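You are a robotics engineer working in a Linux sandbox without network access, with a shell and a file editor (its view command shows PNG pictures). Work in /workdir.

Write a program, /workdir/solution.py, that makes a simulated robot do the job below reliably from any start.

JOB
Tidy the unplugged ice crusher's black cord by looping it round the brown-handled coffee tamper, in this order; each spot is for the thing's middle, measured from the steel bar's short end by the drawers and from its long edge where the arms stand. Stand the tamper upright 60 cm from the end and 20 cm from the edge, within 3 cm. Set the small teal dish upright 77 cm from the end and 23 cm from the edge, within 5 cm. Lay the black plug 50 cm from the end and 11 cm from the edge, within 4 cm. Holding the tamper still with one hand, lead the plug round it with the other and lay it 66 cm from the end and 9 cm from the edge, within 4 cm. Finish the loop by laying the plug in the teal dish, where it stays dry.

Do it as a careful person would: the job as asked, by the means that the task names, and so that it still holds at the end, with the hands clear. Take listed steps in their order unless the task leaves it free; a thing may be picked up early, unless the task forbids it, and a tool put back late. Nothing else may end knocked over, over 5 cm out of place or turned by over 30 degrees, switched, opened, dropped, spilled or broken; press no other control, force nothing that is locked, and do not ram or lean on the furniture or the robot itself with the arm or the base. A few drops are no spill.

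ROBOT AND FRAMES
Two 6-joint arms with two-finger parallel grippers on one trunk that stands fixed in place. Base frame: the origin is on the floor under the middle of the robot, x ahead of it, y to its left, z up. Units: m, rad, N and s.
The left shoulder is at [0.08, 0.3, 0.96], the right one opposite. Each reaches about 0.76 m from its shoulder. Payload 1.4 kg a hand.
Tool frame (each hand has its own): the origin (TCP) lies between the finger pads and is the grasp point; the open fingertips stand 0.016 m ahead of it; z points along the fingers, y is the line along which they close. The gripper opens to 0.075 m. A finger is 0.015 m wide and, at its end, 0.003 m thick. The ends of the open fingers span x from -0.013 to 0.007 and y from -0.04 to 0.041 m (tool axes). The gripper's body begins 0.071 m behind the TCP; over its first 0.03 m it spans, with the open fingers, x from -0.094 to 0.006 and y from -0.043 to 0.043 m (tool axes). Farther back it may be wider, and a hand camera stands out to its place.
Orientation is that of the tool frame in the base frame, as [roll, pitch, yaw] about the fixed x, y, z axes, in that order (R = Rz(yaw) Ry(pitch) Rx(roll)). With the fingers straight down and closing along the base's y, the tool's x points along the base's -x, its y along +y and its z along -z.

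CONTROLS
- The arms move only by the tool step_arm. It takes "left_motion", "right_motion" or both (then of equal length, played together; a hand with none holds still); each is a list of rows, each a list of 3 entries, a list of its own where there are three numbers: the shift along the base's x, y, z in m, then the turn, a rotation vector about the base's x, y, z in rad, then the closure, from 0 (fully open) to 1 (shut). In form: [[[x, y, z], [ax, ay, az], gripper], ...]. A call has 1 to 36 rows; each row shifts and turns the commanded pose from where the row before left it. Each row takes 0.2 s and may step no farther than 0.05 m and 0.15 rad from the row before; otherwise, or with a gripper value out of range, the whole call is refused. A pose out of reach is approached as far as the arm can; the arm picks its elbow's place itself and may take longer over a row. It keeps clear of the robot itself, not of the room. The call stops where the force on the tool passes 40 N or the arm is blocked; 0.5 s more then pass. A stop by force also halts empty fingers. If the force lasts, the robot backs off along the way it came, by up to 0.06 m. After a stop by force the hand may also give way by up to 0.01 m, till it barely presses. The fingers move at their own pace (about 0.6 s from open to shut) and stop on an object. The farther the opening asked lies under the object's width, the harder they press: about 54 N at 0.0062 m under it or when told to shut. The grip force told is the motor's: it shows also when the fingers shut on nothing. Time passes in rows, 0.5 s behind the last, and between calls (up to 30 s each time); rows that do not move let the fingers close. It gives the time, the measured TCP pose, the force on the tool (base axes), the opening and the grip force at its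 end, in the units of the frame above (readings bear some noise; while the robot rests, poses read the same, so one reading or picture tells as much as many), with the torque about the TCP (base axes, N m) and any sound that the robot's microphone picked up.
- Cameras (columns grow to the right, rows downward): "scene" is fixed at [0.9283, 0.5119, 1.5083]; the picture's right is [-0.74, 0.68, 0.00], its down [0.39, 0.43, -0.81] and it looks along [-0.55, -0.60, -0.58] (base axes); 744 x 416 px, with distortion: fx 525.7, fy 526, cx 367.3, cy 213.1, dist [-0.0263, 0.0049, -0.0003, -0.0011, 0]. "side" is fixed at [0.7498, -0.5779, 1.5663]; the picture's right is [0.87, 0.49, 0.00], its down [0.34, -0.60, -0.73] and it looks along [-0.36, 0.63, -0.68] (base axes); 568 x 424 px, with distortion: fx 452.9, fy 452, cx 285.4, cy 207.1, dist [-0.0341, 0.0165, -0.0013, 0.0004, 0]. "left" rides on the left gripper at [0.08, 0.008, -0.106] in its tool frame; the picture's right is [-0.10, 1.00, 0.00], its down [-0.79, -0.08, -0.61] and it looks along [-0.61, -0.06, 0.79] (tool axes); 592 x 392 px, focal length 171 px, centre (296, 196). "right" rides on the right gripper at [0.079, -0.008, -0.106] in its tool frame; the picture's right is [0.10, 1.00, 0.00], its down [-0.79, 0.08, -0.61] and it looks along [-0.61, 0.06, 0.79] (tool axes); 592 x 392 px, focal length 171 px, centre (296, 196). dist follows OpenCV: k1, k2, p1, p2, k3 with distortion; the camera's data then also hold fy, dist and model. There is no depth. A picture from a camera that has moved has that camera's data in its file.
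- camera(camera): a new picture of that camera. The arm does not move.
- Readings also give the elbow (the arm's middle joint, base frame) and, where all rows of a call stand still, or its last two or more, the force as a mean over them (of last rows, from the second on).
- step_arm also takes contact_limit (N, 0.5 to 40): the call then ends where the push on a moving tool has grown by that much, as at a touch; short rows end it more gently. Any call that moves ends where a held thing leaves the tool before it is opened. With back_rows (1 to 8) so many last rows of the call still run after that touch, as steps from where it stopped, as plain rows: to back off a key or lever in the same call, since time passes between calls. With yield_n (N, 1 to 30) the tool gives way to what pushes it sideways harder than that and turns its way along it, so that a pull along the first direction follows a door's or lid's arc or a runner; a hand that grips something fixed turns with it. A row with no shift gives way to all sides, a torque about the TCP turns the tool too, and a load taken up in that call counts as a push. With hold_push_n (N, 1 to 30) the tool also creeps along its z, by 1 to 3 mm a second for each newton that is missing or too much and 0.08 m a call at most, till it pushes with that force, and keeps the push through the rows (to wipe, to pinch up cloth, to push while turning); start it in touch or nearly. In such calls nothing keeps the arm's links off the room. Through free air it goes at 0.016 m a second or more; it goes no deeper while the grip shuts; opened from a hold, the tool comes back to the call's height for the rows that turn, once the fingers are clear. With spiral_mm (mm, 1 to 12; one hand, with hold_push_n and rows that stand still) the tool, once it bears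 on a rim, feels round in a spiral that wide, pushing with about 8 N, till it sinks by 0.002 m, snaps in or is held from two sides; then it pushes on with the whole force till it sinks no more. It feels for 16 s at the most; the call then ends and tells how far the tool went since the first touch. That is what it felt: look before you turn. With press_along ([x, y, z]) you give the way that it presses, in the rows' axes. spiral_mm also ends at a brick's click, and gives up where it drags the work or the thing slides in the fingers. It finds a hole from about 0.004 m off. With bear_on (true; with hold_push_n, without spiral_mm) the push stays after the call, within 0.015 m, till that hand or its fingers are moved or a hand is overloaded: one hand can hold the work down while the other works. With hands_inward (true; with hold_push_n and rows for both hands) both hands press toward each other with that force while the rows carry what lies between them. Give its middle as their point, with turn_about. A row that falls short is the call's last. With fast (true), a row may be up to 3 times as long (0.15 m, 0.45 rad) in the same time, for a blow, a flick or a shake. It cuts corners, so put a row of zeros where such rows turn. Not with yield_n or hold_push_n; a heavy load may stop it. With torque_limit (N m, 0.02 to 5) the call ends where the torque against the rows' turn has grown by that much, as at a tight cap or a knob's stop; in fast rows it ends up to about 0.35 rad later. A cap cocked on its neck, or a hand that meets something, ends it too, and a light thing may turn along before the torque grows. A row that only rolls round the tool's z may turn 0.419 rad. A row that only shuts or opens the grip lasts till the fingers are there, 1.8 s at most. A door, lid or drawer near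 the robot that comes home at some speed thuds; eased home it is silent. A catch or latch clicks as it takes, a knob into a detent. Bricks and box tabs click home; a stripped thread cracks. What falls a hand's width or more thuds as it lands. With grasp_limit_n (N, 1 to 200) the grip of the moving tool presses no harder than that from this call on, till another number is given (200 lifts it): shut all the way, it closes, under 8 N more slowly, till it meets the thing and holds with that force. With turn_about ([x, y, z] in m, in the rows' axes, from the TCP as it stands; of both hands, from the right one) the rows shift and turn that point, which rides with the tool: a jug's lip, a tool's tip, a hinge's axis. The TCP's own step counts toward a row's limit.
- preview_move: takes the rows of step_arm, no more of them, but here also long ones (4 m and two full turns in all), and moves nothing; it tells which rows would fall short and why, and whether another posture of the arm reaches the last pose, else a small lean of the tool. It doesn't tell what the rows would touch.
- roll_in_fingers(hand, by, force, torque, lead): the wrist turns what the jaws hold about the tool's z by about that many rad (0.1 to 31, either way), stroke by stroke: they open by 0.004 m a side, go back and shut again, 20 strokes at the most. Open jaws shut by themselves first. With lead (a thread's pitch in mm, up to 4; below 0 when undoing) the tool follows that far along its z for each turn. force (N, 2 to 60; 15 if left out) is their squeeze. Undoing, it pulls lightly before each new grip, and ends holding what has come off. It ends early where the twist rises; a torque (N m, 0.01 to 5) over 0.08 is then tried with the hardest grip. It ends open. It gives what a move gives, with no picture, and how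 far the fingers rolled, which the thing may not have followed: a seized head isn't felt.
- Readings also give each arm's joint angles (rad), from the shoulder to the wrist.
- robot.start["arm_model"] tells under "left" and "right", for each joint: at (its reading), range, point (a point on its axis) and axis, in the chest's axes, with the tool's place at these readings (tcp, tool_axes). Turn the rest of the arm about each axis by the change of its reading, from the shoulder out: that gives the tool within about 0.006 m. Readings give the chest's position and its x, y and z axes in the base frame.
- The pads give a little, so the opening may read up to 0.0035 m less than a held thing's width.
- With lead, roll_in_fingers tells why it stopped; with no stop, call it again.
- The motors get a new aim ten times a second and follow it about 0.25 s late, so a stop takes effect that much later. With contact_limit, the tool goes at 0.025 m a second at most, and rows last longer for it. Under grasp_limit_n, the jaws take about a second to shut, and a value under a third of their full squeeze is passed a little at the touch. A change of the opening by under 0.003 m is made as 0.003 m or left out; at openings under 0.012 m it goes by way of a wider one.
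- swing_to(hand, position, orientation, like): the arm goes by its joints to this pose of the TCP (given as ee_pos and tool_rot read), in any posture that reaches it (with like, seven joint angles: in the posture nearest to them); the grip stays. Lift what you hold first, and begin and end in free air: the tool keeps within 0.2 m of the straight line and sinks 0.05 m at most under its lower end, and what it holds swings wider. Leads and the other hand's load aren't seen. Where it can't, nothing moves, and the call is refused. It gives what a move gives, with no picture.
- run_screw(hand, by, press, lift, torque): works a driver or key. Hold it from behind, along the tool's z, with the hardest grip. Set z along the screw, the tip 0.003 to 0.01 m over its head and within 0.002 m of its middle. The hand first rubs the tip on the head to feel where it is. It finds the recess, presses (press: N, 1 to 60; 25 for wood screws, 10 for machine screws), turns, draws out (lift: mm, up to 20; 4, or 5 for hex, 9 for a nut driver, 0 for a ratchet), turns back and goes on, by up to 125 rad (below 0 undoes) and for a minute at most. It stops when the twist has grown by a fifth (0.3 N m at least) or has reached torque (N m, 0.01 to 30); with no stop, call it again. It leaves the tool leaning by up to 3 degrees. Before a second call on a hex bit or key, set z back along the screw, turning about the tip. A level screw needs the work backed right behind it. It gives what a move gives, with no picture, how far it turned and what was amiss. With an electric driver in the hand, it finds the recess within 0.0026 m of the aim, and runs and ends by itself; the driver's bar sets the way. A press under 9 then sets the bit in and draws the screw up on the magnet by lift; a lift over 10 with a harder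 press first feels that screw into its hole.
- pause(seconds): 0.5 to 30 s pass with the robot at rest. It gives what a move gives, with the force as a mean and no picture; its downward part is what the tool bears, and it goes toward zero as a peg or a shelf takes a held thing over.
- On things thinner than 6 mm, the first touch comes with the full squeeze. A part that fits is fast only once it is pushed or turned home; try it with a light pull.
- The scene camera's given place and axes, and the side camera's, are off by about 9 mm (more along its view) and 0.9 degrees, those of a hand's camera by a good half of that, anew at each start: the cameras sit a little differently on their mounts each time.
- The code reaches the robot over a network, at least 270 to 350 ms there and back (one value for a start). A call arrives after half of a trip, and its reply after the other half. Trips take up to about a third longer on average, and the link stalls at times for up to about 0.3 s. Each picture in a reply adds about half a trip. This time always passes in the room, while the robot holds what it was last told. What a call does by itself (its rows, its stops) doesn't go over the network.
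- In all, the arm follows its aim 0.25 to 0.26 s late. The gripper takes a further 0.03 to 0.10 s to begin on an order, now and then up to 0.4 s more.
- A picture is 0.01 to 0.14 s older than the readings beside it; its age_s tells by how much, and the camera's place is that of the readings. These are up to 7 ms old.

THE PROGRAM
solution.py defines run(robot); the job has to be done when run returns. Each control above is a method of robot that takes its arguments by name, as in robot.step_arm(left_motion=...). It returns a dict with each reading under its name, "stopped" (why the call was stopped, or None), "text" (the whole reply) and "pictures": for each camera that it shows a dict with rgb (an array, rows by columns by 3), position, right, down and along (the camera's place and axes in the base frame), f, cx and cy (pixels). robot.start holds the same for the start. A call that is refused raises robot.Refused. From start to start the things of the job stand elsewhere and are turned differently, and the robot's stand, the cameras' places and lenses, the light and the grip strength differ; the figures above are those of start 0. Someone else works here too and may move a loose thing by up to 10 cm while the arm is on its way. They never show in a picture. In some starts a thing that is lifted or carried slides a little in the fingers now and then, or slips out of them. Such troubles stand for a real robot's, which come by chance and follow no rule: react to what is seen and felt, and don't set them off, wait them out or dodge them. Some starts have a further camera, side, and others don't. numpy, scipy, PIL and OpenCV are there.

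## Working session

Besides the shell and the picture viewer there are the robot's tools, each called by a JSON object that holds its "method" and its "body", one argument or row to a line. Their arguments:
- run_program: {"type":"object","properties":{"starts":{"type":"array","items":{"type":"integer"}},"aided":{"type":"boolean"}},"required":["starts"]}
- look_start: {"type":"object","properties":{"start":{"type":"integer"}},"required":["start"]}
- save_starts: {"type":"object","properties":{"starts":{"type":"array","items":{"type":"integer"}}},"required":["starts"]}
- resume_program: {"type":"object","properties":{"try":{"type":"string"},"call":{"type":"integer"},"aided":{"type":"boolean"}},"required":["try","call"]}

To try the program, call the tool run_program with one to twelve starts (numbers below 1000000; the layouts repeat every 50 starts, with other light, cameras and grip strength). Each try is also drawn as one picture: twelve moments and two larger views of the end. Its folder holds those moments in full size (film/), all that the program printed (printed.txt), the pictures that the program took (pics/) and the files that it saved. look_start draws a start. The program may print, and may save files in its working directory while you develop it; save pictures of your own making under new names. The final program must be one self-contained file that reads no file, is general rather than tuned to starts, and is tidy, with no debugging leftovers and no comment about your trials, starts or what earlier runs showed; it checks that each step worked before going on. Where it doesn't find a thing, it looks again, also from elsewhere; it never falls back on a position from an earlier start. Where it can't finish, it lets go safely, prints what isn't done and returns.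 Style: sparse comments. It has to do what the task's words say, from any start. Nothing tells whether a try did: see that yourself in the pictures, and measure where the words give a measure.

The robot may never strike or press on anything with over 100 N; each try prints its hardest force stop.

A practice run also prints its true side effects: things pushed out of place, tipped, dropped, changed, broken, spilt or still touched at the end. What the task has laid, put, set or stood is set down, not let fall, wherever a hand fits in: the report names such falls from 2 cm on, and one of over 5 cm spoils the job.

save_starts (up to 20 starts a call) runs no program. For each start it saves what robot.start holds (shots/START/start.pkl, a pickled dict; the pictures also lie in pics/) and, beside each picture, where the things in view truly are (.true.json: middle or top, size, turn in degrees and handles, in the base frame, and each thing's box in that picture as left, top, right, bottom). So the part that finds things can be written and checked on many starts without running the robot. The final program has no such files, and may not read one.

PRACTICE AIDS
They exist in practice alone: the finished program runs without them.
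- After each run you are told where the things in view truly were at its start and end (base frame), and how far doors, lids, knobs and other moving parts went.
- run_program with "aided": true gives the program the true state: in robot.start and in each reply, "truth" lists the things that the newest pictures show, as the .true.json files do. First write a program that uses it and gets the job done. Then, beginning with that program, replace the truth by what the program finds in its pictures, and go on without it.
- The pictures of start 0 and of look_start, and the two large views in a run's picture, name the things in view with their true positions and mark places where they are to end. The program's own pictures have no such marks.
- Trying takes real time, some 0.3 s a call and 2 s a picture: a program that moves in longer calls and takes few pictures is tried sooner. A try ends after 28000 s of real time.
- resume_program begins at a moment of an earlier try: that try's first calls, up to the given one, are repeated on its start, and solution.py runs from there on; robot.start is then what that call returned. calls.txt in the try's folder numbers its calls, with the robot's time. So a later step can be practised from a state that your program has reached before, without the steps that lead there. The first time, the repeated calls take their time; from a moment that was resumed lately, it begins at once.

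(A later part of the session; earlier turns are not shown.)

```bash
cd /workdir; cat src/d_plan.py | sed -n 1,330p
```

```text
# ---------------------------------------------------------------- planning

ARMS_APART, PINCH = 0.01, 0.04
SPINS = np.radians(np.arange(-260, 141, 10))


@dataclass
class Grasps:
    """Candidate tool poses at a thing."""
    p: np.ndarray
    R: np.ndarray
    cost: np.ndarray
    opening: float

    def __getitem__(self, index):
        return Grasps(self.p[index], self.R[index], self.cost[index], self.opening)


@dataclass
class Move:
    cost: float
    p: np.ndarray
    R: np.ndarray
    opening: float
    held: float
    spins: np.ndarray = None
    track: np.ndarray = None
    marks: list = None
    poke: tuple = None

    def part(self, first, last):
        return self.p[first:last + 1], self.R[first:last + 1]


def cheapest(moves):
    return min(filter(None, moves), key=lambda move: move.cost, default=None)


def aimed(closing, most_askew, tilts):
    """Tool axes that close about along a line, with how far each is askew of it."""
    azimuth, tilt = np.radians(grid(np.arange(-180, 180, 6), tilts)).T
    along = pointing(azimuth, tilt)[..., 2][(tilt > 0) | (azimuth == 0)]
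    askew = np.abs(np.arcsin(np.clip(along @ closing, -1, 1)))
    along, askew = along[askew < most_askew], askew[askew < most_askew]
    y = unit(closing - along * (along @ closing)[:, None])
    R = np.stack([np.cross(y, along), y, along], -1)
    return np.concatenate([R, R * [-1, -1, 1]]), np.tile(askew, 2)


def dip(R, opening):
    """How far the fingertips reach below the grasp point."""
    return 0.016 * -R[:, 2, 2] + (opening / 2 + 0.0025) * np.abs(R[:, 2, 1]) + 0.01 * np.abs(R[:, 2, 0])


def tamper_grasps(tamper, height=0.068, rolls=(0,)):
    azimuth, tilt, roll = np.radians(grid(np.arange(-110, 111, 4), np.arange(14, 80, 4), rolls)).T
    R = pointing(azimuth, tilt) @ yawed(roll)
    return Grasps(np.tile(tamper.at + height * UP, (len(R), 1)), R, (tilt - 0.8) ** 2 + 3 * roll ** 2, OPEN)


def dish_grasps(dish):
    found = []
    for out in heading(np.radians(np.arange(0, 360, 10))):
        down = unit(-0.017 * out - 0.037 * UP)
        R, askew = aimed(unit(0.037 * out - 0.017 * UP), 0.35, np.arange(15, 66, 3))
        lean = np.arccos(np.clip(R[..., 2] @ down, -1, 1))
        p = np.tile(dish.at + 0.0435 * out + 0.037 * UP + 0.006 * down, (len(R), 1))
        found.append([a[lean < 0.75] for a in (p, R, 12 * askew ** 2 + 2 * lean ** 2)])
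    return Grasps(*map(np.concatenate, zip(*found)), 0.04)


def plug_grasps(plug):
    found = []
    for axis, short, penalty in ((0, 0.002, 0.0), (2, 0.002, 0.6), (1, 0.016, 2.0)):
        closing = plug.axes[:, axis]
        if abs(closing[2]) < 0.6:
            R, askew = aimed(closing, 0.6, np.arange(0, 60, 4))
            p = plug.middle - short * R[..., 2] - 0.0095 * (axis == 2) * closing
            p[:, 2] = np.maximum(p[:, 2], TOP + 0.004 + dip(R, OPEN))
            slant = 8 * np.maximum(np.abs(R[:, 2, 1]) - 0.36, 0)
            found.append((p, R, penalty + 5 * askew ** 2 + slant + 0.5 * (1 + R[:, 2, 2]) + 60 * (p[:, 2] - plug.middle[2])))
    return Grasps(*map(np.concatenate, zip(*found)), OPEN)


def cord_grasps(cord, bite):
    along = unit(cord[bite + 1] - cord[bite - 1])
    z = pointing(*np.radians(grid(np.arange(-180, 180, 8), np.arange(4, 64, 4)).T))[..., 2]
    z = z[np.abs(z @ along) < 0.75]
    y = unit(np.cross(z, along))
    R = np.stack([np.cross(y, z), y, z], -1)
    R = np.concatenate([R, R * [-1, -1, 1]])
    p = cord[bite] + 0.003 * R[..., 2]
    raised = np.maximum(TOP + 0.001 + dip(R, PINCH) - p[:, 2], 0)
    return Grasps(p + np.outer(raised, UP), R, 3 * (R[..., 2] @ along) ** 2 + 250 * raised, PINCH)[raised < 0.022]


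def off_cord(grasps, cord):
    """The room between these points of the cord and a hand that comes down and closes."""
    balls = np.vstack([FINGER_BALLS + [0, grasps.opening / 2, 0, 0], HAND_BALLS])
    closing = np.array([[-0.006, 0.012 + grasps.opening / 4, -0.012], [0.014, grasps.opening / 4 - 0.006, 0.03]])
    room = np.full(len(grasps.p), 0.1)
    allowance = 0.008 - 0.3 * np.clip(cord[:, 2] - TOP - 0.03, 0, 0.04)
    for back in (0.065, 0.03, 0):
        local = (cord - backed_off(grasps.p, grasps.R, back)[0][:, None]) @ grasps.R
        local[..., 1] = np.abs(local[..., 1])
        gaps = distance.cdist(local.reshape(-1, 3), balls[:, :3]) - balls[:, 3]
        room = np.minimum(room, (gaps.min(1).reshape(local.shape[:2]) + allowance).min(1))
    return np.minimum(room, np.linalg.norm(np.maximum(np.abs(local - closing[0]) - closing[1], 0), axis=-1).min(1))


def backed_off(p, R, by=0.065):
    return p + by * unit(0.5 * UP - R[..., 2]), R


def line(start, end, count):
    t = np.linspace(0, 1, count)[:, None]
    swing = Rotation.from_matrix(end[1] @ start[1].T).as_rotvec()
    return start[0] + t * (end[0] - start[0]), turn(t * swing) @ start[1]


def swings(R):
    return Rotation.from_matrix(R[1:] @ R[:-1].transpose(0, 2, 1)).as_rotvec()


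class Planner:
    def __init__(self, world, arms):
        self.world, self.arms = world, arms

    def gaps(self, arm, p, R, width, touching=(), other=None):
        """Room between the arm and the bar's top, and between the arm and all else."""
        centres, radii = arm.balls(p, R, width)
        world = self.world
        off_edge = np.maximum(world.lip - 0.02 - centres[..., 0], 0)
        floor = np.hypot(off_edge, np.maximum(centres[..., 2] - TOP, 0)) - radii
        floor[..., TIPS:] -= 0.005
        mount = np.hypot(apart(centres, arm.base), np.maximum(centres[..., 2] - 1, 0)) - 0.055
        mount[..., -5:] = 0.2
        rest = np.minimum(world.room(centres, radii, touching, 3 * TIPS), np.minimum(mount, apart(centres, 0) - 0.02) - radii)
        mate = self.arms.get(SIDES[arm.side == "left"])
        if mate is None:
            return floor.min(-1), rest.min(-1)
        near, size = mate.balls(*(other or mate.pose), mate.width)
        flat = centres.reshape(-1, 3)
        close = np.linalg.norm(flat - near.mean(0), axis=1) < 0.4
        between = np.full(len(flat), 0.1)
        if close.any():
            between[close] = (distance.cdist(flat[close], near) - size).min(1) - ARMS_APART
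        between = between.reshape(centres.shape[:-1]) - radii
        return floor.min(-1), np.minimum(rest, between).min(-1)

    def strain(self, arm, p, R, width, touching=(), other=None):
        """A cost for standing at these poses; infinite where the arm can't."""
        reach = arm.joints(p, R)[1]
        cost = np.full(reach.shape, np.inf)
        ok = reach > 0
        if ok.any():
            floor, rest = self.gaps(arm, p[ok], R[ok], width, touching, other)
            tight = 3 * np.maximum(1 - rest / 0.03, 0) ** 2 + np.maximum(1 - reach[ok] / 0.015, 0) ** 2
            cost[ok] = np.where((floor > -0.001) & (rest > -0.003), tight, np.inf)
        return cost

    def feasible(self, arm, thing, grasps, keep=250):
        grasps = grasps[arm.joints(grasps.p, grasps.R)[1] > 0]
        grasps.cost = grasps.cost + sum(2 * np.exp(2 * ((grasps.R * missed).sum((1, 2)) - 3)) for missed in self.world.misses)
        if self.world.cord is not None and len(grasps.p):
            room = off_cord(grasps, self.world.cord[np.abs(np.arange(LINKS + 2) - (thing.bite or LINKS + 1)) > 2])
            grasps.cost += np.where(room > 0.003, 5 * np.maximum(1 - room / 0.02, 0) ** 2, np.inf)
        touching = (thing.name, "dish") if thing.at[2] > TOP else (thing.name,)
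        for back, weight in ((0, 1), (0.03, 0.1), (0.065, 0.3)):
            grasps.cost += weight * self.strain(arm, *backed_off(grasps.p, grasps.R, back), grasps.opening, touching)
        order = np.argsort(grasps.cost)
        order = order[np.isfinite(grasps.cost[order])]
        return grasps[order[::max(1, len(order) // (4 * keep))][:4 * keep]]

    def carry(self, thing, grasp, goal, spin, bow, lift=0.015):
        """Tool poses from the grasp to the goal: up, across on a bow, down."""
        t = np.linspace(0, 1, 17)
        travel = goal - thing.at
        track = thing.at + np.outer(t, travel) + np.outer(bow * 4 * t * (1 - t), np.cross(UP, unit(travel))) + lift * UP
        track = np.vstack([thing.at, track, goal])
        spun = yawed(spin * np.r_[0, t, 1])
        return track + apply(spun, grasp[0] - thing.at), spun @ grasp[1], track

    def transfer(self, arm, thing, grasps, goal):
        """The cheapest grasp and carry that bring a round thing to the goal."""
        grasps = self.feasible(arm, thing, grasps)
        touching = (thing.name,)
        index, spin = grid(np.arange(len(grasps.p)), np.radians(np.arange(-96, 97, 8))).T
        index = index.astype(int)
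        p, R = goal + apply(yawed(spin), grasps.p[index] - thing.at), yawed(spin) @ grasps.R[index]
        cost = np.where(arm.joints(p, R)[1] > 0, grasps.cost[index] + 0.1 * spin ** 2, np.inf)
        order = np.argsort(cost)[:min(np.isfinite(cost).sum(), 4000)]
        cost = (cost[order] + self.strain(arm, p[order], R[order], thing.release, touching)
                + 0.3 * self.strain(arm, *backed_off(p[order], R[order]), thing.release, touching))
        best = None
        for k in np.argsort(cost)[:60]:
            if not np.isfinite(cost[k]) or best and cost[k] > best.cost:
                break
            i = index[order[k]]
            for rank, bow in enumerate((0, 0.04, -0.04, 0.09, -0.09)):
                *path, track = self.carry(thing, (grasps.p[i], grasps.R[i]), goal, spin[order[k]], bow)
                total = (cost[k] + 0.1 * rank + self.strain(arm, *path, thing.held, touching).mean()
                         + self.world.sweep(thing, track))
                if np.isfinite(total) and (best is None or total < best.cost):
                    best = Move(total, *path, grasps.opening, thing.held, track=track)
        return best

    def eased(self, arm, plug, grasps, place, live):
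        """Poses that hold the plug over a place after each turn, leaning it where reach demands, and that lean."""
        i, j = np.nonzero(live)
        middle = (place + plug.middle - plug.at)[j]
        spun = (yawed(SPINS) @ turn(plug.righting))[j]
        offset, R = apply(spun, grasps.p[i] - plug.middle), spun @ grasps.R[i]
        tilt = np.interp(apart(middle, arm.base), [0.3, 0.45, 0.58, 0.66], [0.1, 0.3, 0.65, 0.85])
        easy = pointing(bearing(middle - arm.base), tilt)[..., 2]
        full = unit(np.cross(R[..., 2], easy)) * np.arccos(np.clip((R[..., 2] * easy).sum(-1, keepdims=True), -1, 1))
        poses = np.zeros(live.shape + (3,)), np.zeros(live.shape + (3, 3)), np.zeros(live.shape)
        best, k = np.full(len(i), -np.inf), np.arange(len(i))
        for share in (0, 0.2, 0.4, 0.65, 0.9):
            leant, lean = turn(share * full[k]), share * np.linalg.norm(full[k], axis=1)
            rise = np.minimum(2 * (lean + np.linalg.norm(plug.righting)), 1) * max(TOP + 0.032 - plug.middle[2], 0.003)
            trial = middle[k] + apply(leant, offset[k]) + rise[:, None] * UP, leant @ R[k], lean
            reach = arm.joints(*trial[:2])[1]
            better = reach > np.where(best[k] > 0, best[k] + 0.004, best[k])
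            for kept, new in zip(poses, trial):
                kept[i[k[better]], j[k[better]]] = new[better]
            best[k[better]] = reach[better]
            k = k[best[k] < 0.011]
            if not len(k):
                break
        return poses

    def endings(self, arm, plug, row, touching):
        """Grasps on the plug, and what it costs to let go at this row's place after each turn."""
        grasps = self.feasible(arm, plug, cord_grasps(self.world.cord, plug.bite) if plug.bite else plug_grasps(plug), 150)
        live = np.tile(np.abs(SPINS - row[3] / 2) < np.abs(row[3] / 2) + 0.9, (len(grasps.p), 1))
        if not live.any():
            return grasps, None, None, np.full(live.shape, np.inf)
        p, R, lean = self.eased(arm, plug, grasps, self.world.tethered(plug, row[:3], SPINS), live)
        cost = np.where(live, row[4] * (SPINS - row[3]) ** 2 + 6 * lean ** 2, np.inf)
        for back, weight in ((0, 1), (0.065, 0.3)):
            live = np.isfinite(cost)
            cost[live] += weight * self.strain(arm, *backed_off(p[live], R[live], back), plug.release, touching)
        return grasps, p, R, cost

    def lead(self, arm, plug, way, into=()):
        """The cheapest grasp and turns that take the plug along rows of (place, wished turn, weight of the wish)."""
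        counts = np.maximum(np.linalg.norm(np.diff(way[:, :3], axis=0), axis=1) / 0.025, np.abs(np.diff(way[:, 3])) / 0.4)
        marks = np.r_[0, np.cumsum(np.maximum(np.ceil(counts), 1))].astype(int)
        rows = np.stack([np.interp(np.arange(marks[-1] + 1), marks, column) for column in way.T], 1)
        touching = ("plug", *into)
        grasps, _, _, ending = self.endings(arm, plug, way[-1], touching)
        promise = grasps.cost + ending.min(1)
        order = np.argsort(promise)[:np.isfinite(promise).sum()]
        if not len(order):
            return None
        order = order[np.unique((np.linspace(0, 1, 70) ** 2 * (len(order) - 1)).astype(int))]
        grasps = grasps[order]
        total = np.where(SPINS == 0, grasps.cost[:, None], np.inf)
        change = np.abs(SPINS[:, None] - SPINS)
        change = np.where(change < 0.55, 0.3 * change ** 2, np.inf)
        trace = []
        for k, row in enumerate(rows[1:], 1):
            options = total[:, None] + (change if 1 < k < marks[-1] else np.where(change > 0, np.inf, 0))
            total = options.min(2) + row[4] * (SPINS - row[3]) ** 2
            live = total < total.min() + 15
            if not live.any():
                return None
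            places = self.world.tethered(plug, row[:3], SPINS) if k > 1 else np.tile(row[:3], (len(SPINS), 1))
            p, R, lean = self.eased(arm, plug, grasps, places, live)
            total[~live] = np.inf
            total[live] += 0.3 * self.strain(arm, p[live], R[live], plug.held, touching) + 0.4 * lean[live] ** 2
            trace.append((options.argmin(2), p, R, places, lean))
        total += ending[order]
        if not np.isfinite(total).any():
            return None
        i, j = np.unravel_index(total.argmin(), total.shape)
        steps = []
        for came, p, R, places, lean in reversed(trace):
            steps.insert(0, (p[i, j], R[i, j], SPINS[j], places[j], lean[i, j]))
            j = came[i, j]
        p, R, spins, track, lean = map(np.array, zip((grasps.p[i], grasps.R[i], 0, plug.at, 0), *steps))
        NOTE("twists", np.degrees(plug.twist + spins[marks]).round(), "lean", np.degrees(lean[marks]).round(), total.min())  #DEV
        return Move(total.min(), p, R, grasps.opening, plug.held, spins, track, marks)

    def poke(self, arm, tips, mates):
        """The room left to the other arm at its poses, and poses that put the shut fingertips on these points."""
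        leans = np.radians(grid(np.arange(-40, 31, 10), np.arange(21, 56, 3)))
        R = pointing(bearing(tips - arm.base)[:, None] + leans[:, 0], np.broadcast_to(leans[:, 1], (len(tips), len(leans))))
        p = tips[:, None] - 0.016 * R[..., 2] - 0.007 * R[..., 0, None][..., 2, :] * UP
        change = 12 * ((leans[:, None] - leans) ** 2).sum(-1)
        total, trace = np.zeros(len(leans)), []
        for k in range(len(tips)):
            reach = arm.joints(p[k], R[k])[1]
            gap = self.gaps(arm, p[k], R[k], 0, other=(mates[0][k], mates[1][k]))[1]
            trace.append((total + change).argmin(1))
            total = ((total + change).min(1) + leans[:, 1] + 0.5 * np.abs(leans[:, 0] + 0.15) + 100 * np.maximum(0.028 - gap, 0)
                     + 60 * np.maximum(0.025 - reach, 0) + np.where((reach > 0) & (gap > 0.012), 0, np.inf))
        if not np.isfinite(total).any():
            return 0, None
        index = [total.argmin()]
        for came in reversed(trace[1:]):
            index.insert(0, came[index[0]])
        p, R = p[np.arange(len(tips)), index], R[np.arange(len(tips)), index]
        gap = min(self.gaps(arm, p[k], R[k], 0, other=mate)[1] for k, mate in enumerate(zip(*mates)))
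        NOTE("poke", np.degrees(leans[index[0]]).T.round(), gap)  #DEV
        return gap, (p, R)

    def hold(self, arm, tamper, mate, row):
        """The grasp on the tamper that leaves the other arm room to lay the plug at this row's place."""
        grasps = tamper_grasps(tamper, 0.073, (-60, -45, -30, -15, 0, 15, 30))
        grasps.p -= 0.006 * grasps.R[..., 2]
        grasps.cost *= 0.1
        grasps = self.feasible(arm, tamper, grasps, 150)
        plug = self.world.things["plug"]
        takes, p, R, cost = Planner(self.world, {}).endings(mate, plug, row, ("plug",))
        cost += takes.cost[:, None]
        live = cost < cost.min(initial=1e3) + 3.5
        if not live.any() or not len(grasps.p):
            return None
        step = max(1, live.sum() // 250)
        mine, sizes = arm.balls(grasps.p, grasps.R, tamper.held)
        theirs, radii = mate.balls(p[live][::step], R[live][::step], plug.release)
        gap = np.array([(distance.cdist(mine.reshape(-1, 3), balls) - radii).min(1) for balls in theirs])
        gap = (gap.reshape(len(theirs), -1, len(sizes)) - sizes).min(2)
        total = cost[live][::step, None] + 150 * np.maximum(0.04 - gap, 0) + 0.5 * grasps.cost
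        k = total.min(0).argmin()
        NOTE("hold gap", gap[total[:, k].argmin(), k], grasps.R[k, :, 2])  #DEV
        return Move(total[:, k].min(), grasps.p[k:k + 1], grasps.R[k:k + 1], OPEN, tamper.held)
```

```bash
cd /workdir; sed -n 290,487p src/f_eyes.py; cat src/b_world.py
```

```text
BALL = unit(grid(*[[-1.0, 0, 1]] * 3))


class Eyes:
    def __init__(self, rig, plan):
        self.rig, self.plan, self.world, self.things = rig, plan, plan.world, plan.world.things
        self.cameras = {arm: Camera(arm, rig.robot.start["pictures"][side]) for side, arm in rig.arms.items()}
        LOG("start", None, 0, rig.robot.start)  #DEV

    def view(self, arm):
        view = self.cameras[arm].view(self.rig.picture(arm.side))
        mate = self.rig.arms[SIDES[arm.side == "left"]]
        for centre, radius in zip(*mate.balls(*mate.pose, mate.width)):
            view.hide(centre + 0.85 * radius * BALL)
        KEEP(view, arm)  #DEV
        return view

    def without(self, view, names):
        view = copy.copy(view)
        view.clear = view.clear.copy()
        for name in self.things.keys() & names:
            for part in sum(SHAPES[name], []):
                view.hide(part + self.things[name].at)
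        return view

    def vantage(self, arm, points, far, had=()):
        """A pose from which the hand's camera looks steeply down on these points, apart from the views it has had."""
        at, camera = points.mean(0), self.cameras[arm]
        swing, steep = np.radians(grid(np.arange(-80, 81, 16), np.arange(8, 66, 7))).T
        tilt, lean, roll = np.radians(grid(np.arange(4, 61, 8), (-24, 0, 24), np.arange(-100, 101, 20))).T
        lens = at - far * pointing(bearing(at - arm.base) + swing, steep)[..., 2]
        R = yawed(bearing(lens - arm.base))[:, None] @ (pointing(0.0, tilt) @ turn(np.outer(lean, [1, 0, 0])) @ yawed(roll))
        p = lens[:, None] - apply(R, camera.blank.origin)
        cost = 2.5 * steep ** 2 + 30 * np.maximum(lens[:, 0] - self.world.crusher[0] + 0.08, 0)
        for view in had:
            cost += 2 * np.exp(-(np.linalg.norm(lens - view.origin, axis=1) / (0.28 * far)) ** 2)
        mate = self.rig.arms[SIDES[arm.side == "left"]]
        centres, radii = mate.balls(*mate.pose, mate.width)
        line_of_sight = np.linspace(at, lens, 12, axis=1).reshape(-1, 3)
        cost += 60 * np.maximum(0.03 - (distance.cdist(line_of_sight, centres) - radii).min(1).reshape(-1, 12).min(1), 0)
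        cost = cost[:, None] + 0.12 * roll ** 2 + lean ** 2 + 60 * np.maximum(TOP + 0.11 - p[..., 2], 0)
        live = (arm.joints(p, R)[1] > 0) & (cost < cost.min() + 8)
        p, R, cost = p[live], R[live], cost[live]
        cost += 22 * (1 - camera.blank.sample(camera.blank.clear, camera.blank.project((points - p[:, None]) @ R)).mean(1))
        order = np.argsort(cost)[:2500]
        p, R, cost = p[order], R[order], cost[order] + self.plan.strain(arm, p[order], R[order], OPEN)
        if cost.min(initial=np.inf) < 9 or far > 0.6:
            return p[cost.argmin()], R[cost.argmin()]
        return self.vantage(arm, points, far + 0.05, had)

    def places(self, view, near, radius):
        """Places on the bar within a radius that this view looks down on, and their spacing."""
        step = np.clip(0.011 * np.linalg.norm(near - view.origin), 0.0025, 0.005)
        places = around(near, radius, step)
        return places[(places[:, 0] > self.world.lip - 0.01) & (self.world.off_crusher(places) > 0.012)
                      & (unit(places - view.origin)[:, 2] < -0.33)
                      & (np.abs(view.project(places + 0.025 * UP) - view.centre) < view.centre).all(1)], step

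    def branch(self, twist, near):
        """A twist near the expected one; a cord that has been pulled straight holds no full turn."""
        near = -1.2 if self.world.straightened else 1.4 if near is None else near
        return near + wrap(twist - near)

    def sight(self, views, name, near, radius, twist=None):
        """The best fit of a thing within a radius of a place: of a round thing in the last view, of the plug in all."""
        view = views[-1]
        places, step = self.places(view, near, radius)
        if name == "plug" and near[2] <= TOP:
            places = places[(apart(places, self.things["dish"].at) > 0.04) & (apart(places, self.things["tamper"].at) > 0.04)]
        if not len(places):
            return Thing(name, near, 0.0)
        if name != "plug":
            score, at = find_round(view, name, places, step)
            return Thing(name, np.r_[at[:2] - 0.0025 * unit(at - view.origin)[:2], TOP], score)
        score, middle, axes = find_plug([self.without(view, {"tamper", "jigger"}) for view in views], places, self.world.lip, twist)
        middle = middle - 0.002 * unit(middle - view.origin)
        twist = self.branch(bearing(-axes[:, 1]), twist)
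        foot = max(middle[2] - PLUG.height(axes), TOP) if near[2] > TOP else TOP
        return Thing(name, np.r_[middle[:2] - 0.0095 * axes[:2, 2], foot], score + 0.08 * (len(views) > 1), middle, axes, twist)

    def update(self, views, name, radius):
        """Looks for a thing where it should be, then farther off; tells whether it is seen."""
        old = self.things[name]
        found = self.sight(views, name, old.at, 0.035, old.twist)
        found.score += 0.05 * (apart(found.at, old.at) < 0.014)
        if found.score < SURE[name] + 0.08:
            afar = self.sight(views, name, old.at, radius, old.twist)
            afar.score -= 0.04 * (apart(afar.at, old.at) > 0.04)
            found = max(found, afar, key=lambda thing: thing.score)
        SAW(found, old)  #DEV
        if found.score > SURE[name]:
            self.things[name] = found
            if name == "plug" and apart(found.at, old.at) > 0.025:
                self.world.cord = None
        return found.score > SURE[name]

    def survey(self, views, corner):
        """Finds the bar's edges and what stands on it in a view from each hand and one of its corner; names what is missing."""
        world = self.world
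        lips = [bar_edge(view, view.edges, grid(np.arange(0.2, 0.62, 0.001), [view.origin[1] - 0.3], [TOP]), [0, 0.6, 0])
                for view in views + [corner]]
        NOTE("lips", lips)  #DEV
        lips = np.array([lip[0] for lip in lips if lip is not None])
        agreeing = (np.abs(lips[:, None] - lips) < 0.015).sum(1) > 1
        if not agreeing.any():
            return "bar's long edge"
        world.lip = lips[agreeing].mean()
        end = bar_edge(corner, edge_field(corner.shade), grid([world.lip + 0.02], np.arange(-1, -0.3, 0.001), [TOP]), [0.4, 0, 0])
        if end is None:
            return "bar's short end"
        world.end = end[1]
        if _TRUTH: NOTE("edges err", (1000 * (np.array([world.lip + 0.36, world.end + 1.143]) - _TRUTH["steel bar top"]["top"][:2])).round())  #DEV
        crusher, score = find_crusher(views, world.spot((0, 0)) + grid(np.arange(0.1, 0.55, 0.005), np.arange(0.2, 1.1, 0.005), [0]))
        if score < SURE["crusher"]:
            return "ice crusher"
        world.crusher = crusher
        for name in SHAPES:
            for view in views:
                found = self.sight([view], name, np.r_[world.lip + 0.1, view.origin[1], TOP], 0.42)
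                if found.score > (self.things[name].score if name in self.things else SURE[name]):
                    self.things[name] = found
            if name in self.things: SAW(self.things[name], None)  #DEV
        return next((name for name in SHAPES if name not in self.things), None)

    def follow_cord(self, views, radius):
        """Finds the plug and the cord's course to it; tells whether the pictures bear them out."""
        world, first = self.world, "plug" not in self.things
        world.cord = None
        if first:
            plug = self.sight(views, "plug", np.r_[world.anchor[:2], TOP], CORD + 0.05)
            SAW(plug, None)  #DEV
            if plug.score < SURE["plug"]:
                return False
        elif self.update(views, "plug", radius):
            plug = self.things["plug"]
        else:
            return False
        masked = [self.without(view, SHAPES) for view in views]
        course = trace_cord(masked, plug.middle, world.anchor)
        twist, support = self.branch(winding(course), winding(course)), borne_out(masked, course)
        NOTE("cord", round(support, 2), round(np.degrees(twist)), "plug", round(np.degrees(plug.twist)))  #DEV
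        SAW(plug, None, course)  #DEV
        if support > 0.2 + 2 * max(0.38 - plug.score, 0):
            self.things["plug"] = plug
        overrules = not first and abs(twist - plug.twist) > np.pi
        if support < SURE["cord"] + 0.04 * overrules or not -3 < twist < 6.8:
            return False
        if abs(wrap(plug.twist - twist)) > 0.8:
            plug = self.sight(views, "plug", plug.at, 0.015, twist)
        plug.twist = self.branch(plug.twist, twist)
        self.things["plug"], world.cord = plug, course
        return True

    def overhanging(self, views):
        """The cord's course, made straight, if it runs out over the bar's edge."""
        world, views = self.world, [self.without(view, SHAPES) for view in views]
        crossings = grid([world.lip], world.anchor[1] + np.arange(-0.3, 0.3, 0.002), [TOP + 0.0035])
        ways = heading(np.radians(np.arange(-48, 49, 4)))[:, None]
        points = crossings[:, None, None] + np.linspace(0.008, 0.08, 12)[:, None] * ways
        seen = np.array([darker(view, points, ways) for view in views])
        fits = np.minimum(seen[..., :4].mean(-1), seen.mean(-1))
        agreed = ndimage.maximum_filter1d(fits, 5, axis=1).min(0)
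        i, j = np.unravel_index((agreed + 0.1 * fits[-1]).argmax(), agreed.shape)
        NOTE("overhang", agreed[i, j], world.measures(crossings[i]))  #DEV
        if agreed[i, j] < SURE["overhang"]:
            return None
        inner = points[i, j, -1]
        rest = CORD * (LINKS + 1) / LINKS - np.linalg.norm(inner - world.anchor)
        return spaced(np.array([world.anchor, inner, inner - rest * ways[j, 0]]), LINKS + 2)

    def on_rim(self, views):
        """Whether the plug sits on the dish's rim; if so, it is noted there."""
        dish = self.things["dish"].at
        plug = self.sight(views, "plug", dish + 0.015 * UP, 0.045, -2.0)
        SAW(plug, None)  #DEV
        if plug.score < SURE["plug"] + 0.045 or apart(plug.at, dish) + 2 * max(plug.middle[2] - TOP - 0.036, 0) < 0.034:
            return False
        self.things["plug"] = plug
        return True

    def in_dish(self, views):
        """Whether something dark lies in the dish, and the cord runs in over its rim."""
        dish, views = self.things["dish"].at, [self.without(view, SHAPES) for view in views]
        course = trace_cord(views, dish + 0.025 * UP, self.world.anchor)
        self.world.cord = None
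        near, along = np.abs(apart(course, dish) - 0.068) < 0.023, unit(np.gradient(course, axis=0))
        rim = np.mean([darker(view, course[near], along[near]) for view in views])
        inside = np.mean([filled(view, dish) for view in views])
        NOTE("rim", rim, "inside", inside, "support", borne_out(views, course))  #DEV
        return rim + min(inside, 0.9) > 1.05

    def follow_loop(self, views):
        """Traces the cord to the dish; tells whether the pictures bear it out."""
        views = [self.without(view, SHAPES) for view in views]
        course = trace_cord(views, self.things["dish"].at + 0.025 * UP, self.world.anchor)
        NOTE("loop support", borne_out(views, course)); SAW(self.things["dish"], None, course)  #DEV
        self.world.cord = course if borne_out(views, course) > SURE["loop"] else None
        return self.world.cord is not None

# ---------------------------------------------------------------- what stands on the bar

# Radius and height (the jigger's with a berth); width in the grip, and the opening that lets go.
SIZES = {"tamper": (0.0275, 0.088, 0.036, OPEN), "dish": (0.045, 0.037, 0.004, 0.035),
         "plug": (0.027, 0.045, 0.036, 0.06), "cord": (0.027, 0.045, 0.005, 0.04), "jigger": (0.04, 0.102, 0, 0)}
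CRUSHER = np.array([0.25, 0.19, 0.32])
DISH_FLOOR = 0.007
# The cord's length, where it leaves the crusher's front, and how far from the plug's middle it ends.
CORD, OUTLET, RELIEF = 0.415, np.array([-0.01, -0.07, 0.05]), 0.031
LINKS = 34


def winding(course):
    """How far a course has turned, seen from above, since it left the crusher."""
    return np.unwrap(np.r_[0, bearing(course[:-1] - course[1:])])[-1]


@dataclass
class Thing:
    name: str
    at: np.ndarray
    score: float = 1.0
    middle: np.ndarray = None
    axes: np.ndarray = None
    twist: float = None
    bite: int = None

    def __post_init__(self):
        self.radius, self.height, self.held, self.release = SIZES[self.name]

    @property
    def centre(self):
        return self.at if self.middle is None else self.middle

    @property
    def righting(self):
        """The turn that brings the plug's sleeve down if it points upward, so that the cord stays low."""
        sleeve = -UP if self.bite else -self.axes[:, 1]
        return 1.4 * max(np.arcsin(sleeve[2]) - 0.2, 0) * unit(np.cross(UP, sleeve))


@dataclass
class World:
    lip: float = 0.3
    end: float = None
    crusher: np.ndarray = None
    things: dict = field(default_factory=dict)
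    cord: np.ndarray = None
    straightened: bool = False
    misses: list = field(default_factory=list)

    def spot(self, measures):
        return np.array([self.lip - PROUD + measures[0], self.end + measures[1], TOP])

    def measures(self, at):
        return (at - self.spot((0, 0)))[..., :2]

    @property
    def anchor(self):
        return self.crusher + OUTLET

    def tethered(self, plug, at, spins):
        """The nearest places that the cord lets the plug have after these turns, held by itself or at a bite of the cord."""
        end, length = RELIEF * heading(plug.twist), CORD
        if plug.bite:
            end, length = self.cord[plug.bite] - plug.at, CORD * plug.bite / LINKS
        out = (at + yawed(spins) @ end - self.anchor) * [1, 1, 0]
        bend = np.abs(plug.twist + spins - bearing(-out))
        reach = length - 0.016 - 0.022 * (bend - np.sin(bend)) - 0.02 * np.maximum(bend - 2.6, 0)
        return at - unit(out) * np.maximum(apart(out, 0) - reach, 0)[:, None]

    def room(self, centres, radii, touching=(), exempt=0):
        """Distance of balls from the things; the first `exempt` balls may touch those named."""
        room = np.full(centres.shape[:-1], 0.1)
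        for thing in self.things.values():
            gap = np.hypot(np.maximum(apart(centres, thing.at) - thing.radius, 0),
                           np.maximum(centres[..., 2] - thing.at[2] - thing.height, 0)) - radii
            if thing.name in touching:
                gap[..., :exempt] = 0.1
                gap += 0.01
            room = np.minimum(room, gap)
        return room if self.crusher is None else np.minimum(room, self.off_crusher(centres) - radii)

    def off_crusher(self, points):
        outside = np.abs(points - self.crusher - CRUSHER * [0.5, 0, 0.5]) - CRUSHER / 2
        return np.linalg.norm(np.maximum(outside, 0), axis=-1)

    def free(self, thing, at):
        """Whether a thing can be set down at a place."""
        return at[0] > self.lip + thing.radius and all(
            apart(at, other.at) > thing.radius + other.radius for other in self.things.values() if other.name != thing.name)

    def sweep(self, thing, track, into=()):
        """A cost for carrying a thing's foot along this track."""
        cost = 0.0
        for other in self.things.values():
            if other.name not in (thing.name, *into):
                gap = apart(track, other.at) - thing.radius - other.radius
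                gap = np.maximum(gap, track[:, 2] - other.at[2] - other.height)
                if gap.min() < min(0.004, gap[0] - 0.002, gap[-1] - 0.002):
                    return np.inf
                cost += 6 * (np.maximum(1 - gap / 0.03, 0) ** 2).mean()
        return cost

    def wrapped(self, at):
        """The angle by which the cord goes round a place, on its side toward the short end first."""
        return -wrap(np.diff(bearing(self.cord - at))).sum()
```

```bash
cd /workdir; ls runs | tail -8; ls runs/047_start255 | head -30; cat runs/047_start255/printed.txt | cut -c1-160 | head -60; cat dev/n.sh; cat dev/s22.py; cat dev/rs.py
```

```text
044_start279
045_start279
046_start279
047_start255
047_start262
047_start266
047_start279
047_start281
cal.pkl
calls.txt
film
film.png
log.pkl
notes.txt
pics
printed.txt
solution.py
state_hand0_304.pkl
state_hand0_35.pkl
state_hand1_413.pkl
state_hand1_84.pkl
state_park_17.pkl
state_park_304.pkl
start [253 498] th 278 true [247 502  19]
hand0 [149 683] th 140 true [138 647  18]
carry fell short
hand1 [ 94 625] th 188 true [ 88 627  18]
carry fell short
hand2 [ 91 610] th 187 true [ 82 613  18]
carry fell short
hand3 [ 91 605] th 184 true [ 81 607  18]
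carry fell short
hand4 [ 90 613] th 185 true [ 82 615  18]
carry fell short
hand5 [ 85 633] th 185 true [ 77 636  18]
carry fell short
hand6 [ 81 588] th -167 true [ 75 589  18]
Stopped: the cord could not be unwound
start [ 82 589] th 192 true [ 75 589  18]
missed hand0 0.005
missed hand0 0.0047
missed hand0 0.0035
missed hand0 0.005
missed hand0 0.005
carry fell short
hand0 [ 77 502] th 203 true [ 74 508  22]
missed hand1 0.0037
carry fell short
hand1 [ 87 465] th 382 true [ 81 477  22]
carry fell short
Stopped: the plug is not to be seen where it can be taken
Stopped: the plug was not found
Not done: stand the tamper; set the dish; lay the plug on its first spot; lead it round the tamper; lay it in the dish
grep -v "^  step\|^   lag" /workdir/runs/$1/notes.txt | cut -c1-170
import sys,os,pickle,types,time
os.chdir('/tmp');g={'__name__':'sol'};exec(open('/workdir/solution.py').read(),g);globals().update({k:v for k,v in g.items() if not k.startswith('__')})
def load(f):
    class U(pickle.Unpickler):
        def persistent_load(s,n): return None if n=='robot' else g[n]
    job,truth=U(open(f,'rb')).load();g['_J'][0]=job;g['SAW']=lambda *a:None;return job
def logged(run,ks):
    L=pickle.load(open(run+'/log.pkl','rb'));C=pickle.load(open(run+'/cal.pkl','rb'));V=[]
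    for k in ks:
        p=next(iter(L[k][1]['pictures'].values()));v=C[k];w=View(dict(p,position=v['origin'],right=v['axes'][0],down=v['axes'][1],along=v['axes'][2]));w.clear=np.unpackbits(v['clear']).reshape(392,592).astype(np.float32);V.append(w)
    return V
if __name__=='__main__':
    run='/workdir/runs/036_start233';job=load(run+'/state_S5_151.pkl');V=logged(run,(39,40))
    print(job.eyes.on_rim(V),job.things['plug']);print(job.eyes.follow_cord(V,.13),job.things['plug'].at,job.things['plug'].score)
    way=[((0.15,0.75),0.045,-90,0.2),(job.world.measures(job.things["dish"].at),0.045,-115,1.5)]
    m=job.leading(job.left,way,way[1:],floor=DISH_FLOOR+.008,into=("dish",))(job.things['plug']);print(m.cost,m.p.round(3),m.R[0].round(2))
# rs.py RUN TAG CODE: prepare a resume
import sys,glob,json
f=sorted(glob.glob(f'/workdir/runs/*{sys.argv[1]}/state_{sys.argv[2]}_*.pkl'))[int(sys.argv[4]) if len(sys.argv)>4 else -1];json.dump(dict(state=f,code=sys.argv[3]),open('/workdir/dev/resume.json','w'));print(f)
```

```bash
cd /workdir; sh dev/n.sh 047_start255 | head -90; cat dev/zc.py | head -40
```

```text
lips [array([ 0.417     , -0.02959216,  0.9       ]), array([ 0.412     , -0.60987884,  0.9       ]), array([ 0.42      , -0.68739954,  0.9       ])]
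edges err [-4.  3.]
saw 3 tamper 0.37 [109 691] was None  err [ 4. -1.]
saw 3 dish 0.42 [262 967] was None  err [ 6. -4.]
saw 3 jigger 0.63 [101 287] was None  err [ 2. -3.]
== start call 8
saw 6 plug 0.47 [253 498] was None -82 err [ 2. -1.]
cord 0.62 276 plug -82
saw 6 plug 0.47 [253 498] was None -82 err [ 2. -1.]
start [253 498] th 278 true [247 502  19]
== park call 17
plan tamper left 0.0 tilt 46.0 y [-0.035  0.999  0.   ]
saw 8 tamper 0.36 [107 692] was [109 691]  err [1. 0.]
saw 11 tamper 0.36 [138 919] was [140 921]  err [-3. -1.]
== hand0 call 35
twists [278. 268. 118.  98. 108. 108. 158. 158.] lean [ 0.  0. 55. 54. 52. 54. 57. 57.] 33.783
way fails
way fails
twists [185. 185. 155. 155.] lean [0. 8. 0. 0.] 11.318
bite 27 45.518
twists [126. 126.  76.  76.] lean [0. 0. 0. 0.] 5.275
bite 24 41.275
twists [99. 99. 49. 49.] lean [ 0.  0. 11. 11.] 1.497
bite 21 39.297
twists [64. 64. 34. 34.] lean [0. 0. 0. 0.] 0.607
bite 18 40.207
twists [64. 64. 34. 34.] lean [0. 0. 8. 8.] 2.66
bite 15 44.06
twists [43. 43. 33. 33.] lean [0. 0. 0. 0.] 7.42
bite 12 50.62
twists [278. 268. 118.  98. 108. 108. 158. 158.] lean [ 0.  0. 55. 54. 52. 54. 57. 57.] 33.783
way fails
way fails
twists [185. 185. 155. 155.] lean [0. 8. 0. 0.] 11.318
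bite 27 45.518
twists [126. 126.  76.  76.] lean [0. 0. 0. 0.] 5.275
bite 24 41.275
twists [99. 99. 49. 49.] lean [ 0.  0. 11. 11.] 1.497
bite 21 39.297
twists [64. 64. 34. 34.] lean [0. 0. 0. 0.] 0.607
bite 18 40.207
twists [64. 64. 34. 34.] lean [0. 0. 8. 8.] 2.66
bite 15 44.06
twists [43. 43. 33. 33.] lean [0. 0. 0. 0.] 7.42
bite 12 50.62
plan plug right 33.783 tilt 52.0 y [-0.881  0.252 -0.401]
saw 12 plug 0.31 [249 491] was [253 498] 283 err [-1. -8.]
saw 15 plug 0.43 [149 683] was [127 700] 140 err [ 5. -1.]
saw 17 plug 0.23 [142 642] was [149 683] 136 err [ 0. -2.]
saw 18 plug 0.26 [142 639] was [149 683] 157 err [ 0. -5.]
saw 19 plug 0.27 [144 640] was [149 683] 214 err [ 2. -4.]
saw 20 plug 0.29 [143 640] was [149 683] 213 err [ 1. -4.]
hand0 [149 683] th 140 true [138 647  18]
== hand1 call 84
twists [140. 130.  20.  20.  40.  40.] lean [ 0.  0. 35. 35.  0.  0.] 11.62
twists [140. 130. -10. -10.  30.  30.] lean [ 0.  0. 21. 21.  0.  0.] 7.816
twists [140. 130. -10. -10.  30.  30.] lean [ 0.  0. 21. 21.  0.  0.] 7.816
plan plug left 7.816 tilt 52.0 y [-0.395  0.911 -0.12 ]
saw 22 plug 0.27 [149 645] was [149 683] 32 err [7. 1.]
overhang 0.25 [0.015 0.571]
saw 23 plug 0.29 [146 644] was [149 683] 215 err [4. 0.]
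overhang 0.25 [0.015 0.467]
saw 24 plug 0.37 [148 643] was [149 683] 214 err [ 6. -1.]
twists [214. 204.  24.  24.  84.  84.] lean [ 0.  0. 56. 56. 35. 35.] 11.11
plan plug left 11.11 tilt 52.0 y [-0.337  0.925 -0.175]
saw 25 plug 0.31 [150 635] was [148 643] 224 err [ 6. -1.]
saw 28 plug 0.41 [ 95 626] was [ 45 654] 182 err [3. 2.]
saw 30 plug 0.49 [ 96 626] was [ 95 626] 184 err [4. 2.]
cord 0.59 -180 plug 184
saw 30 plug 0.49 [ 96 626] was None 184 err [4. 2.]
saw 31 plug 0.47 [ 94 626] was [ 96 626] 187 err [3. 2.]
cord 0.59 -180 plug 187
saw 31 plug 0.47 [ 94 626] was None 187 err [3. 2.]
saw 32 plug 0.46 [ 94 626] was [ 94 626] 188 err [2. 2.]
cord 0.48 -172 plug 188
saw 32 plug 0.46 [ 94 626] was None 188 err [2. 2.]
saw 33 plug 0.45 [ 94 625] was [ 94 626] 188 err [3. 1.]
cord 0.57 -172 plug 188
saw 33 plug 0.45 [ 94 625] was None 188 err [3. 1.]
hand1 [ 94 625] th 188 true [ 88 627  18]
== hand2 call 126
twists [188. 178.  18.  18.  28.  28.] lean [ 0.  0. 24. 24. 45. 45.] 12.276
twists [188. 178.  18.  18.  58.  58.] lean [ 0.  0. 43. 43. 29. 29.] 9.323
twists [188. 178.  18.  18.  58.  58.] lean [ 0.  0. 43. 43. 29. 29.] 9.323
plan plug left 9.323 tilt 40.0 y [-0.147  0.988 -0.036]
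saw 35 plug 0.35 [ 94 615] was [ 94 625] 179 err [ 2. -4.]
saw 38 plug 0.38 [ 89 607] was [ 86 658] 183 err [ 3. -3.]
saw 40 plug 0.46 [ 91 612] was [ 89 607] 185 err [5. 2.]
cord 0.68 -180 plug 185
saw 40 plug 0.46 [ 91 612] was None 185 err [5. 2.]
# zc.py RUN:tags ... : hand views re-aimed at the plug, upright
from pp import *
ims=[];S=int(os.environ.get('S',256));R=float(os.environ.get('R',.16));N=int(os.environ.get('N',99))
for a in sys.argv[1:]:
    run,_,flt=a.partition(':');run=os.path.basename(glob.glob(f'/workdir/runs/*{run}')[-1]);n=0
    L=pickle.load(open(f'/workdir/runs/{run}/log.pkl','rb'));C=pickle.load(open(f'/workdir/runs/{run}/cal.pkl','rb'));at=None
    ks=[k for p in flt.split(',') if p[:1].isdigit() for k in range(int(p.split('-')[0]),int(p.split('-')[-1])+1)]
    for k,e in enumerate(L):
        t=[t for t in e[1].get('truth') or [] if t['name']=='ice crusher plug']
        s=[s for s in C.get(k,{}).get('saw',[]) if s['name']=='plug' and s['score']>.3]
        at=np.array(t[0]['centre']) if t else s[-1]['at']+.02*UP if s else at
        if k not in C or at is None or not(k in ks or e[0] in flt.split(',')): continue
        n+=1
        if n>N: break
        p=next(iter(e[1]['pictures'].values()));v=C[k];w=View(dict(p,position=v['origin'],right=v['axes'][0],down=v['axes'][1],along=v['axes'][2]))
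        d=np.linalg.norm(at-w.origin);ray=(at-w.origin)/d;side=unit(np.cross(ray,unit(UP+[.7,0,0])));dn=np.cross(ray,side);r=min(R,.7*d)
        g=grid(np.linspace(-r*.75,r*.75,S*3//4),np.linspace(-r,r,S));q=w.project(at+g@np.array([dn,side])).reshape(-1,S,2).astype(np.float32)
        im=(255*(cv2.remap(p['rgb'],q,None,cv2.INTER_CUBIC)/255.)**.7).astype(np.uint8)
        if not os.environ.get('BARE'):
          for s in v['saw']:
            if s['course'] is not None:
                c=s['course']-w.origin;c=c*(d/(c@ray))[:,None]
                for x,y in zip(c@side,c@dn): cv2.circle(im,(int(S/2+x/r*S/2),int(S*3/8+y/r*S/2)),1,(255,0,255),-1)
        cv2.putText(im,f"{run[9:]} {k} {e[0]}",(2,11),0,.4,(255,255,0),1);ims.append(im)
save('/workdir/view/m.png',tile(ims,1280//S))
```

```bash
cd /workdir; S=320 R=.2 python3 dev/zc.py 047_start255:12-30; sh dev/n.sh 047_start255 | grep -v "^twists\|^bite\|way fails" | sed -n 45,140p
```

```text
saw 33 plug 0.45 [ 94 625] was None 188 err [3. 1.]
hand1 [ 94 625] th 188 true [ 88 627  18]
== hand2 call 126
plan plug left 9.323 tilt 40.0 y [-0.147  0.988 -0.036]
saw 35 plug 0.35 [ 94 615] was [ 94 625] 179 err [ 2. -4.]
saw 38 plug 0.38 [ 89 607] was [ 86 658] 183 err [ 3. -3.]
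saw 40 plug 0.46 [ 91 612] was [ 89 607] 185 err [5. 2.]
cord 0.68 -180 plug 185
saw 40 plug 0.46 [ 91 612] was None 185 err [5. 2.]
saw 41 plug 0.46 [ 90 610] was [ 91 612] 185 err [5. 0.]
cord 0.59 -172 plug 185
saw 41 plug 0.46 [ 90 610] was None 185 err [5. 0.]
saw 42 plug 0.46 [ 90 608] was [ 90 610] 183 err [ 4. -2.]
cord 0.52 -180 plug 183
saw 42 plug 0.46 [ 90 608] was None 183 err [ 4. -2.]
saw 43 plug 0.44 [ 91 610] was [ 90 608] 187 err [ 5. -0.]
cord 0.48 -180 plug 187
saw 43 plug 0.44 [ 91 610] was None 187 err [ 5. -0.]
hand2 [ 91 610] th 187 true [ 82 613  18]
== hand3 call 157
plan plug left 10.027 tilt 44.0 y [-0.113  0.994 -0.008]
saw 45 plug 0.37 [ 90 600] was [ 91 610] 178 err [ 3. -5.]
saw 48 plug 0.4 [ 87 600] was [ 85 645] 179 err [ 3. -4.]
saw 50 plug 0.52 [ 90 602] was [ 87 600] 182 err [ 6. -2.]
cord 0.7 -172 plug 182
saw 50 plug 0.52 [ 90 602] was None 182 err [ 6. -2.]
saw 51 plug 0.48 [ 89 604] was [ 90 602] 184 err [ 5. -0.]
cord 0.56 -180 plug 184
saw 51 plug 0.48 [ 89 604] was None 184 err [ 5. -0.]
saw 52 plug 0.42 [ 89 601] was [ 89 604] 181 err [ 4. -3.]
cord 0.59 -180 plug 181
saw 52 plug 0.42 [ 89 601] was None 181 err [ 4. -3.]
saw 53 plug 0.43 [ 91 605] was [ 89 601] 184 err [6. 1.]
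cord 0.56 -172 plug 184
saw 53 plug 0.43 [ 91 605] was None 184 err [6. 1.]
hand3 [ 91 605] th 184 true [ 81 607  18]
== hand4 call 190
plan plug left 10.371 tilt 48.0 y [-0.095  0.995  0.011]
saw 55 plug 0.35 [ 88 594] was [ 91 605] 179 err [ 4. -4.]
saw 58 plug 0.39 [ 88 609] was [ 85 646] 179 err [ 2. -3.]
saw 60 plug 0.51 [ 90 611] was [ 88 609] 183 err [ 5. -1.]
cord 0.7 -172 plug 183
saw 60 plug 0.51 [ 90 611] was None 183 err [ 5. -1.]
saw 61 plug 0.49 [ 90 612] was [ 90 611] 184 err [4. 0.]
cord 0.59 -172 plug 184
saw 61 plug 0.49 [ 90 612] was None 184 err [4. 0.]
saw 62 plug 0.45 [ 89 613] was [ 90 612] 184 err [4. 1.]
cord 0.52 -172 plug 184
saw 62 plug 0.45 [ 89 613] was None 184 err [4. 1.]
saw 63 plug 0.44 [ 90 613] was [ 89 613] 185 err [5. 1.]
cord 0.51 -172 plug 185
saw 63 plug 0.44 [ 90 613] was None 185 err [5. 1.]
hand4 [ 90 613] th 185 true [ 82 615  18]
== hand5 call 222
plan plug left 9.805 tilt 44.0 y [-0.097  0.995  0.007]
saw 65 plug 0.35 [ 90 603] was [ 90 613] 176 err [ 4. -3.]
saw 68 plug 0.4 [ 81 631] was [ 87 649] 190 err [-0. -2.]
saw 70 plug 0.49 [ 86 633] was [ 81 631] 185 err [ 5. -0.]
cord 0.71 -172 plug 185
saw 70 plug 0.49 [ 86 633] was None 185 err [ 5. -0.]
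saw 71 plug 0.46 [ 85 633] was [ 86 633] 185 err [4. 0.]
cord 0.52 -172 plug 185
saw 71 plug 0.46 [ 85 633] was None 185 err [4. 0.]
saw 72 plug 0.48 [ 85 635] was [ 85 633] 184 err [4. 2.]
cord 0.51 -172 plug 184
saw 72 plug 0.48 [ 85 635] was None 184 err [4. 2.]
saw 73 plug 0.44 [ 85 633] was [ 85 635] 185 err [ 5. -0.]
cord 0.49 -180 plug 185
saw 73 plug 0.44 [ 85 633] was None 185 err [ 5. -0.]
hand5 [ 85 633] th 185 true [ 77 636  18]
== hand6 call 253
plan plug left 9.026 tilt 44.0 y [-0.159  0.986  0.048]
saw 75 plug 0.38 [ 86 624] was [ 85 633] 185 err [ 5. -2.]
saw 78 plug 0.32 [ 80 585] was [ 61 640] 185 err [ 1. -1.]
saw 80 plug 0.45 [ 81 588] was [ 80 585] 193 err [2. 2.]
cord 0.59 -164 plug 193
saw 80 plug 0.45 [ 81 588] was None 193 err [2. 2.]
hand6 [ 81 588] th -167 true [ 75 589  18]
lips [array([ 0.414     , -0.02670398,  0.9       ]), array([ 0.419    , -0.6099592,  0.9      ]), array([ 0.418     , -0.68554916,  0.9       ])]
edges err [-3.  2.]
saw 84 tamper 0.46 [139 917] was None  err [-1. -4.]
saw 84 dish 0.46 [253 968] was None  err [-2. -4.]
saw 84 jigger 0.61 [100 289] was None  err [ 2. -2.]
== start call 289
saw 87 plug 0.36 [ 79 586] was None 191 err [ 1. -1.]
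cord 0.46 -172 plug 191
saw 87 plug 0.36 [ 79 586] was None 191 err [ 1. -1.]
saw 88 plug 0.4 [ 83 588] was [ 79 586] 192 err [5. 1.]
cord 0.38 -164 plug 192
saw 88 plug 0.4 [ 83 588] was None 192 err [5. 1.]
saw 89 plug 0.44 [ 83 587] was [ 83 588] 191 err [5. 0.]
cord 0.43 -172 plug 191
saw 89 plug 0.44 [ 83 587] was None 191 err [5. 0.]
saw 90 plug 0.47 [ 82 589] was [ 83 587] 192 err [4. 2.]
cord 0.58 -172 plug 192
saw 90 plug 0.47 [ 82 589] was None 192 err [4. 2.]
```

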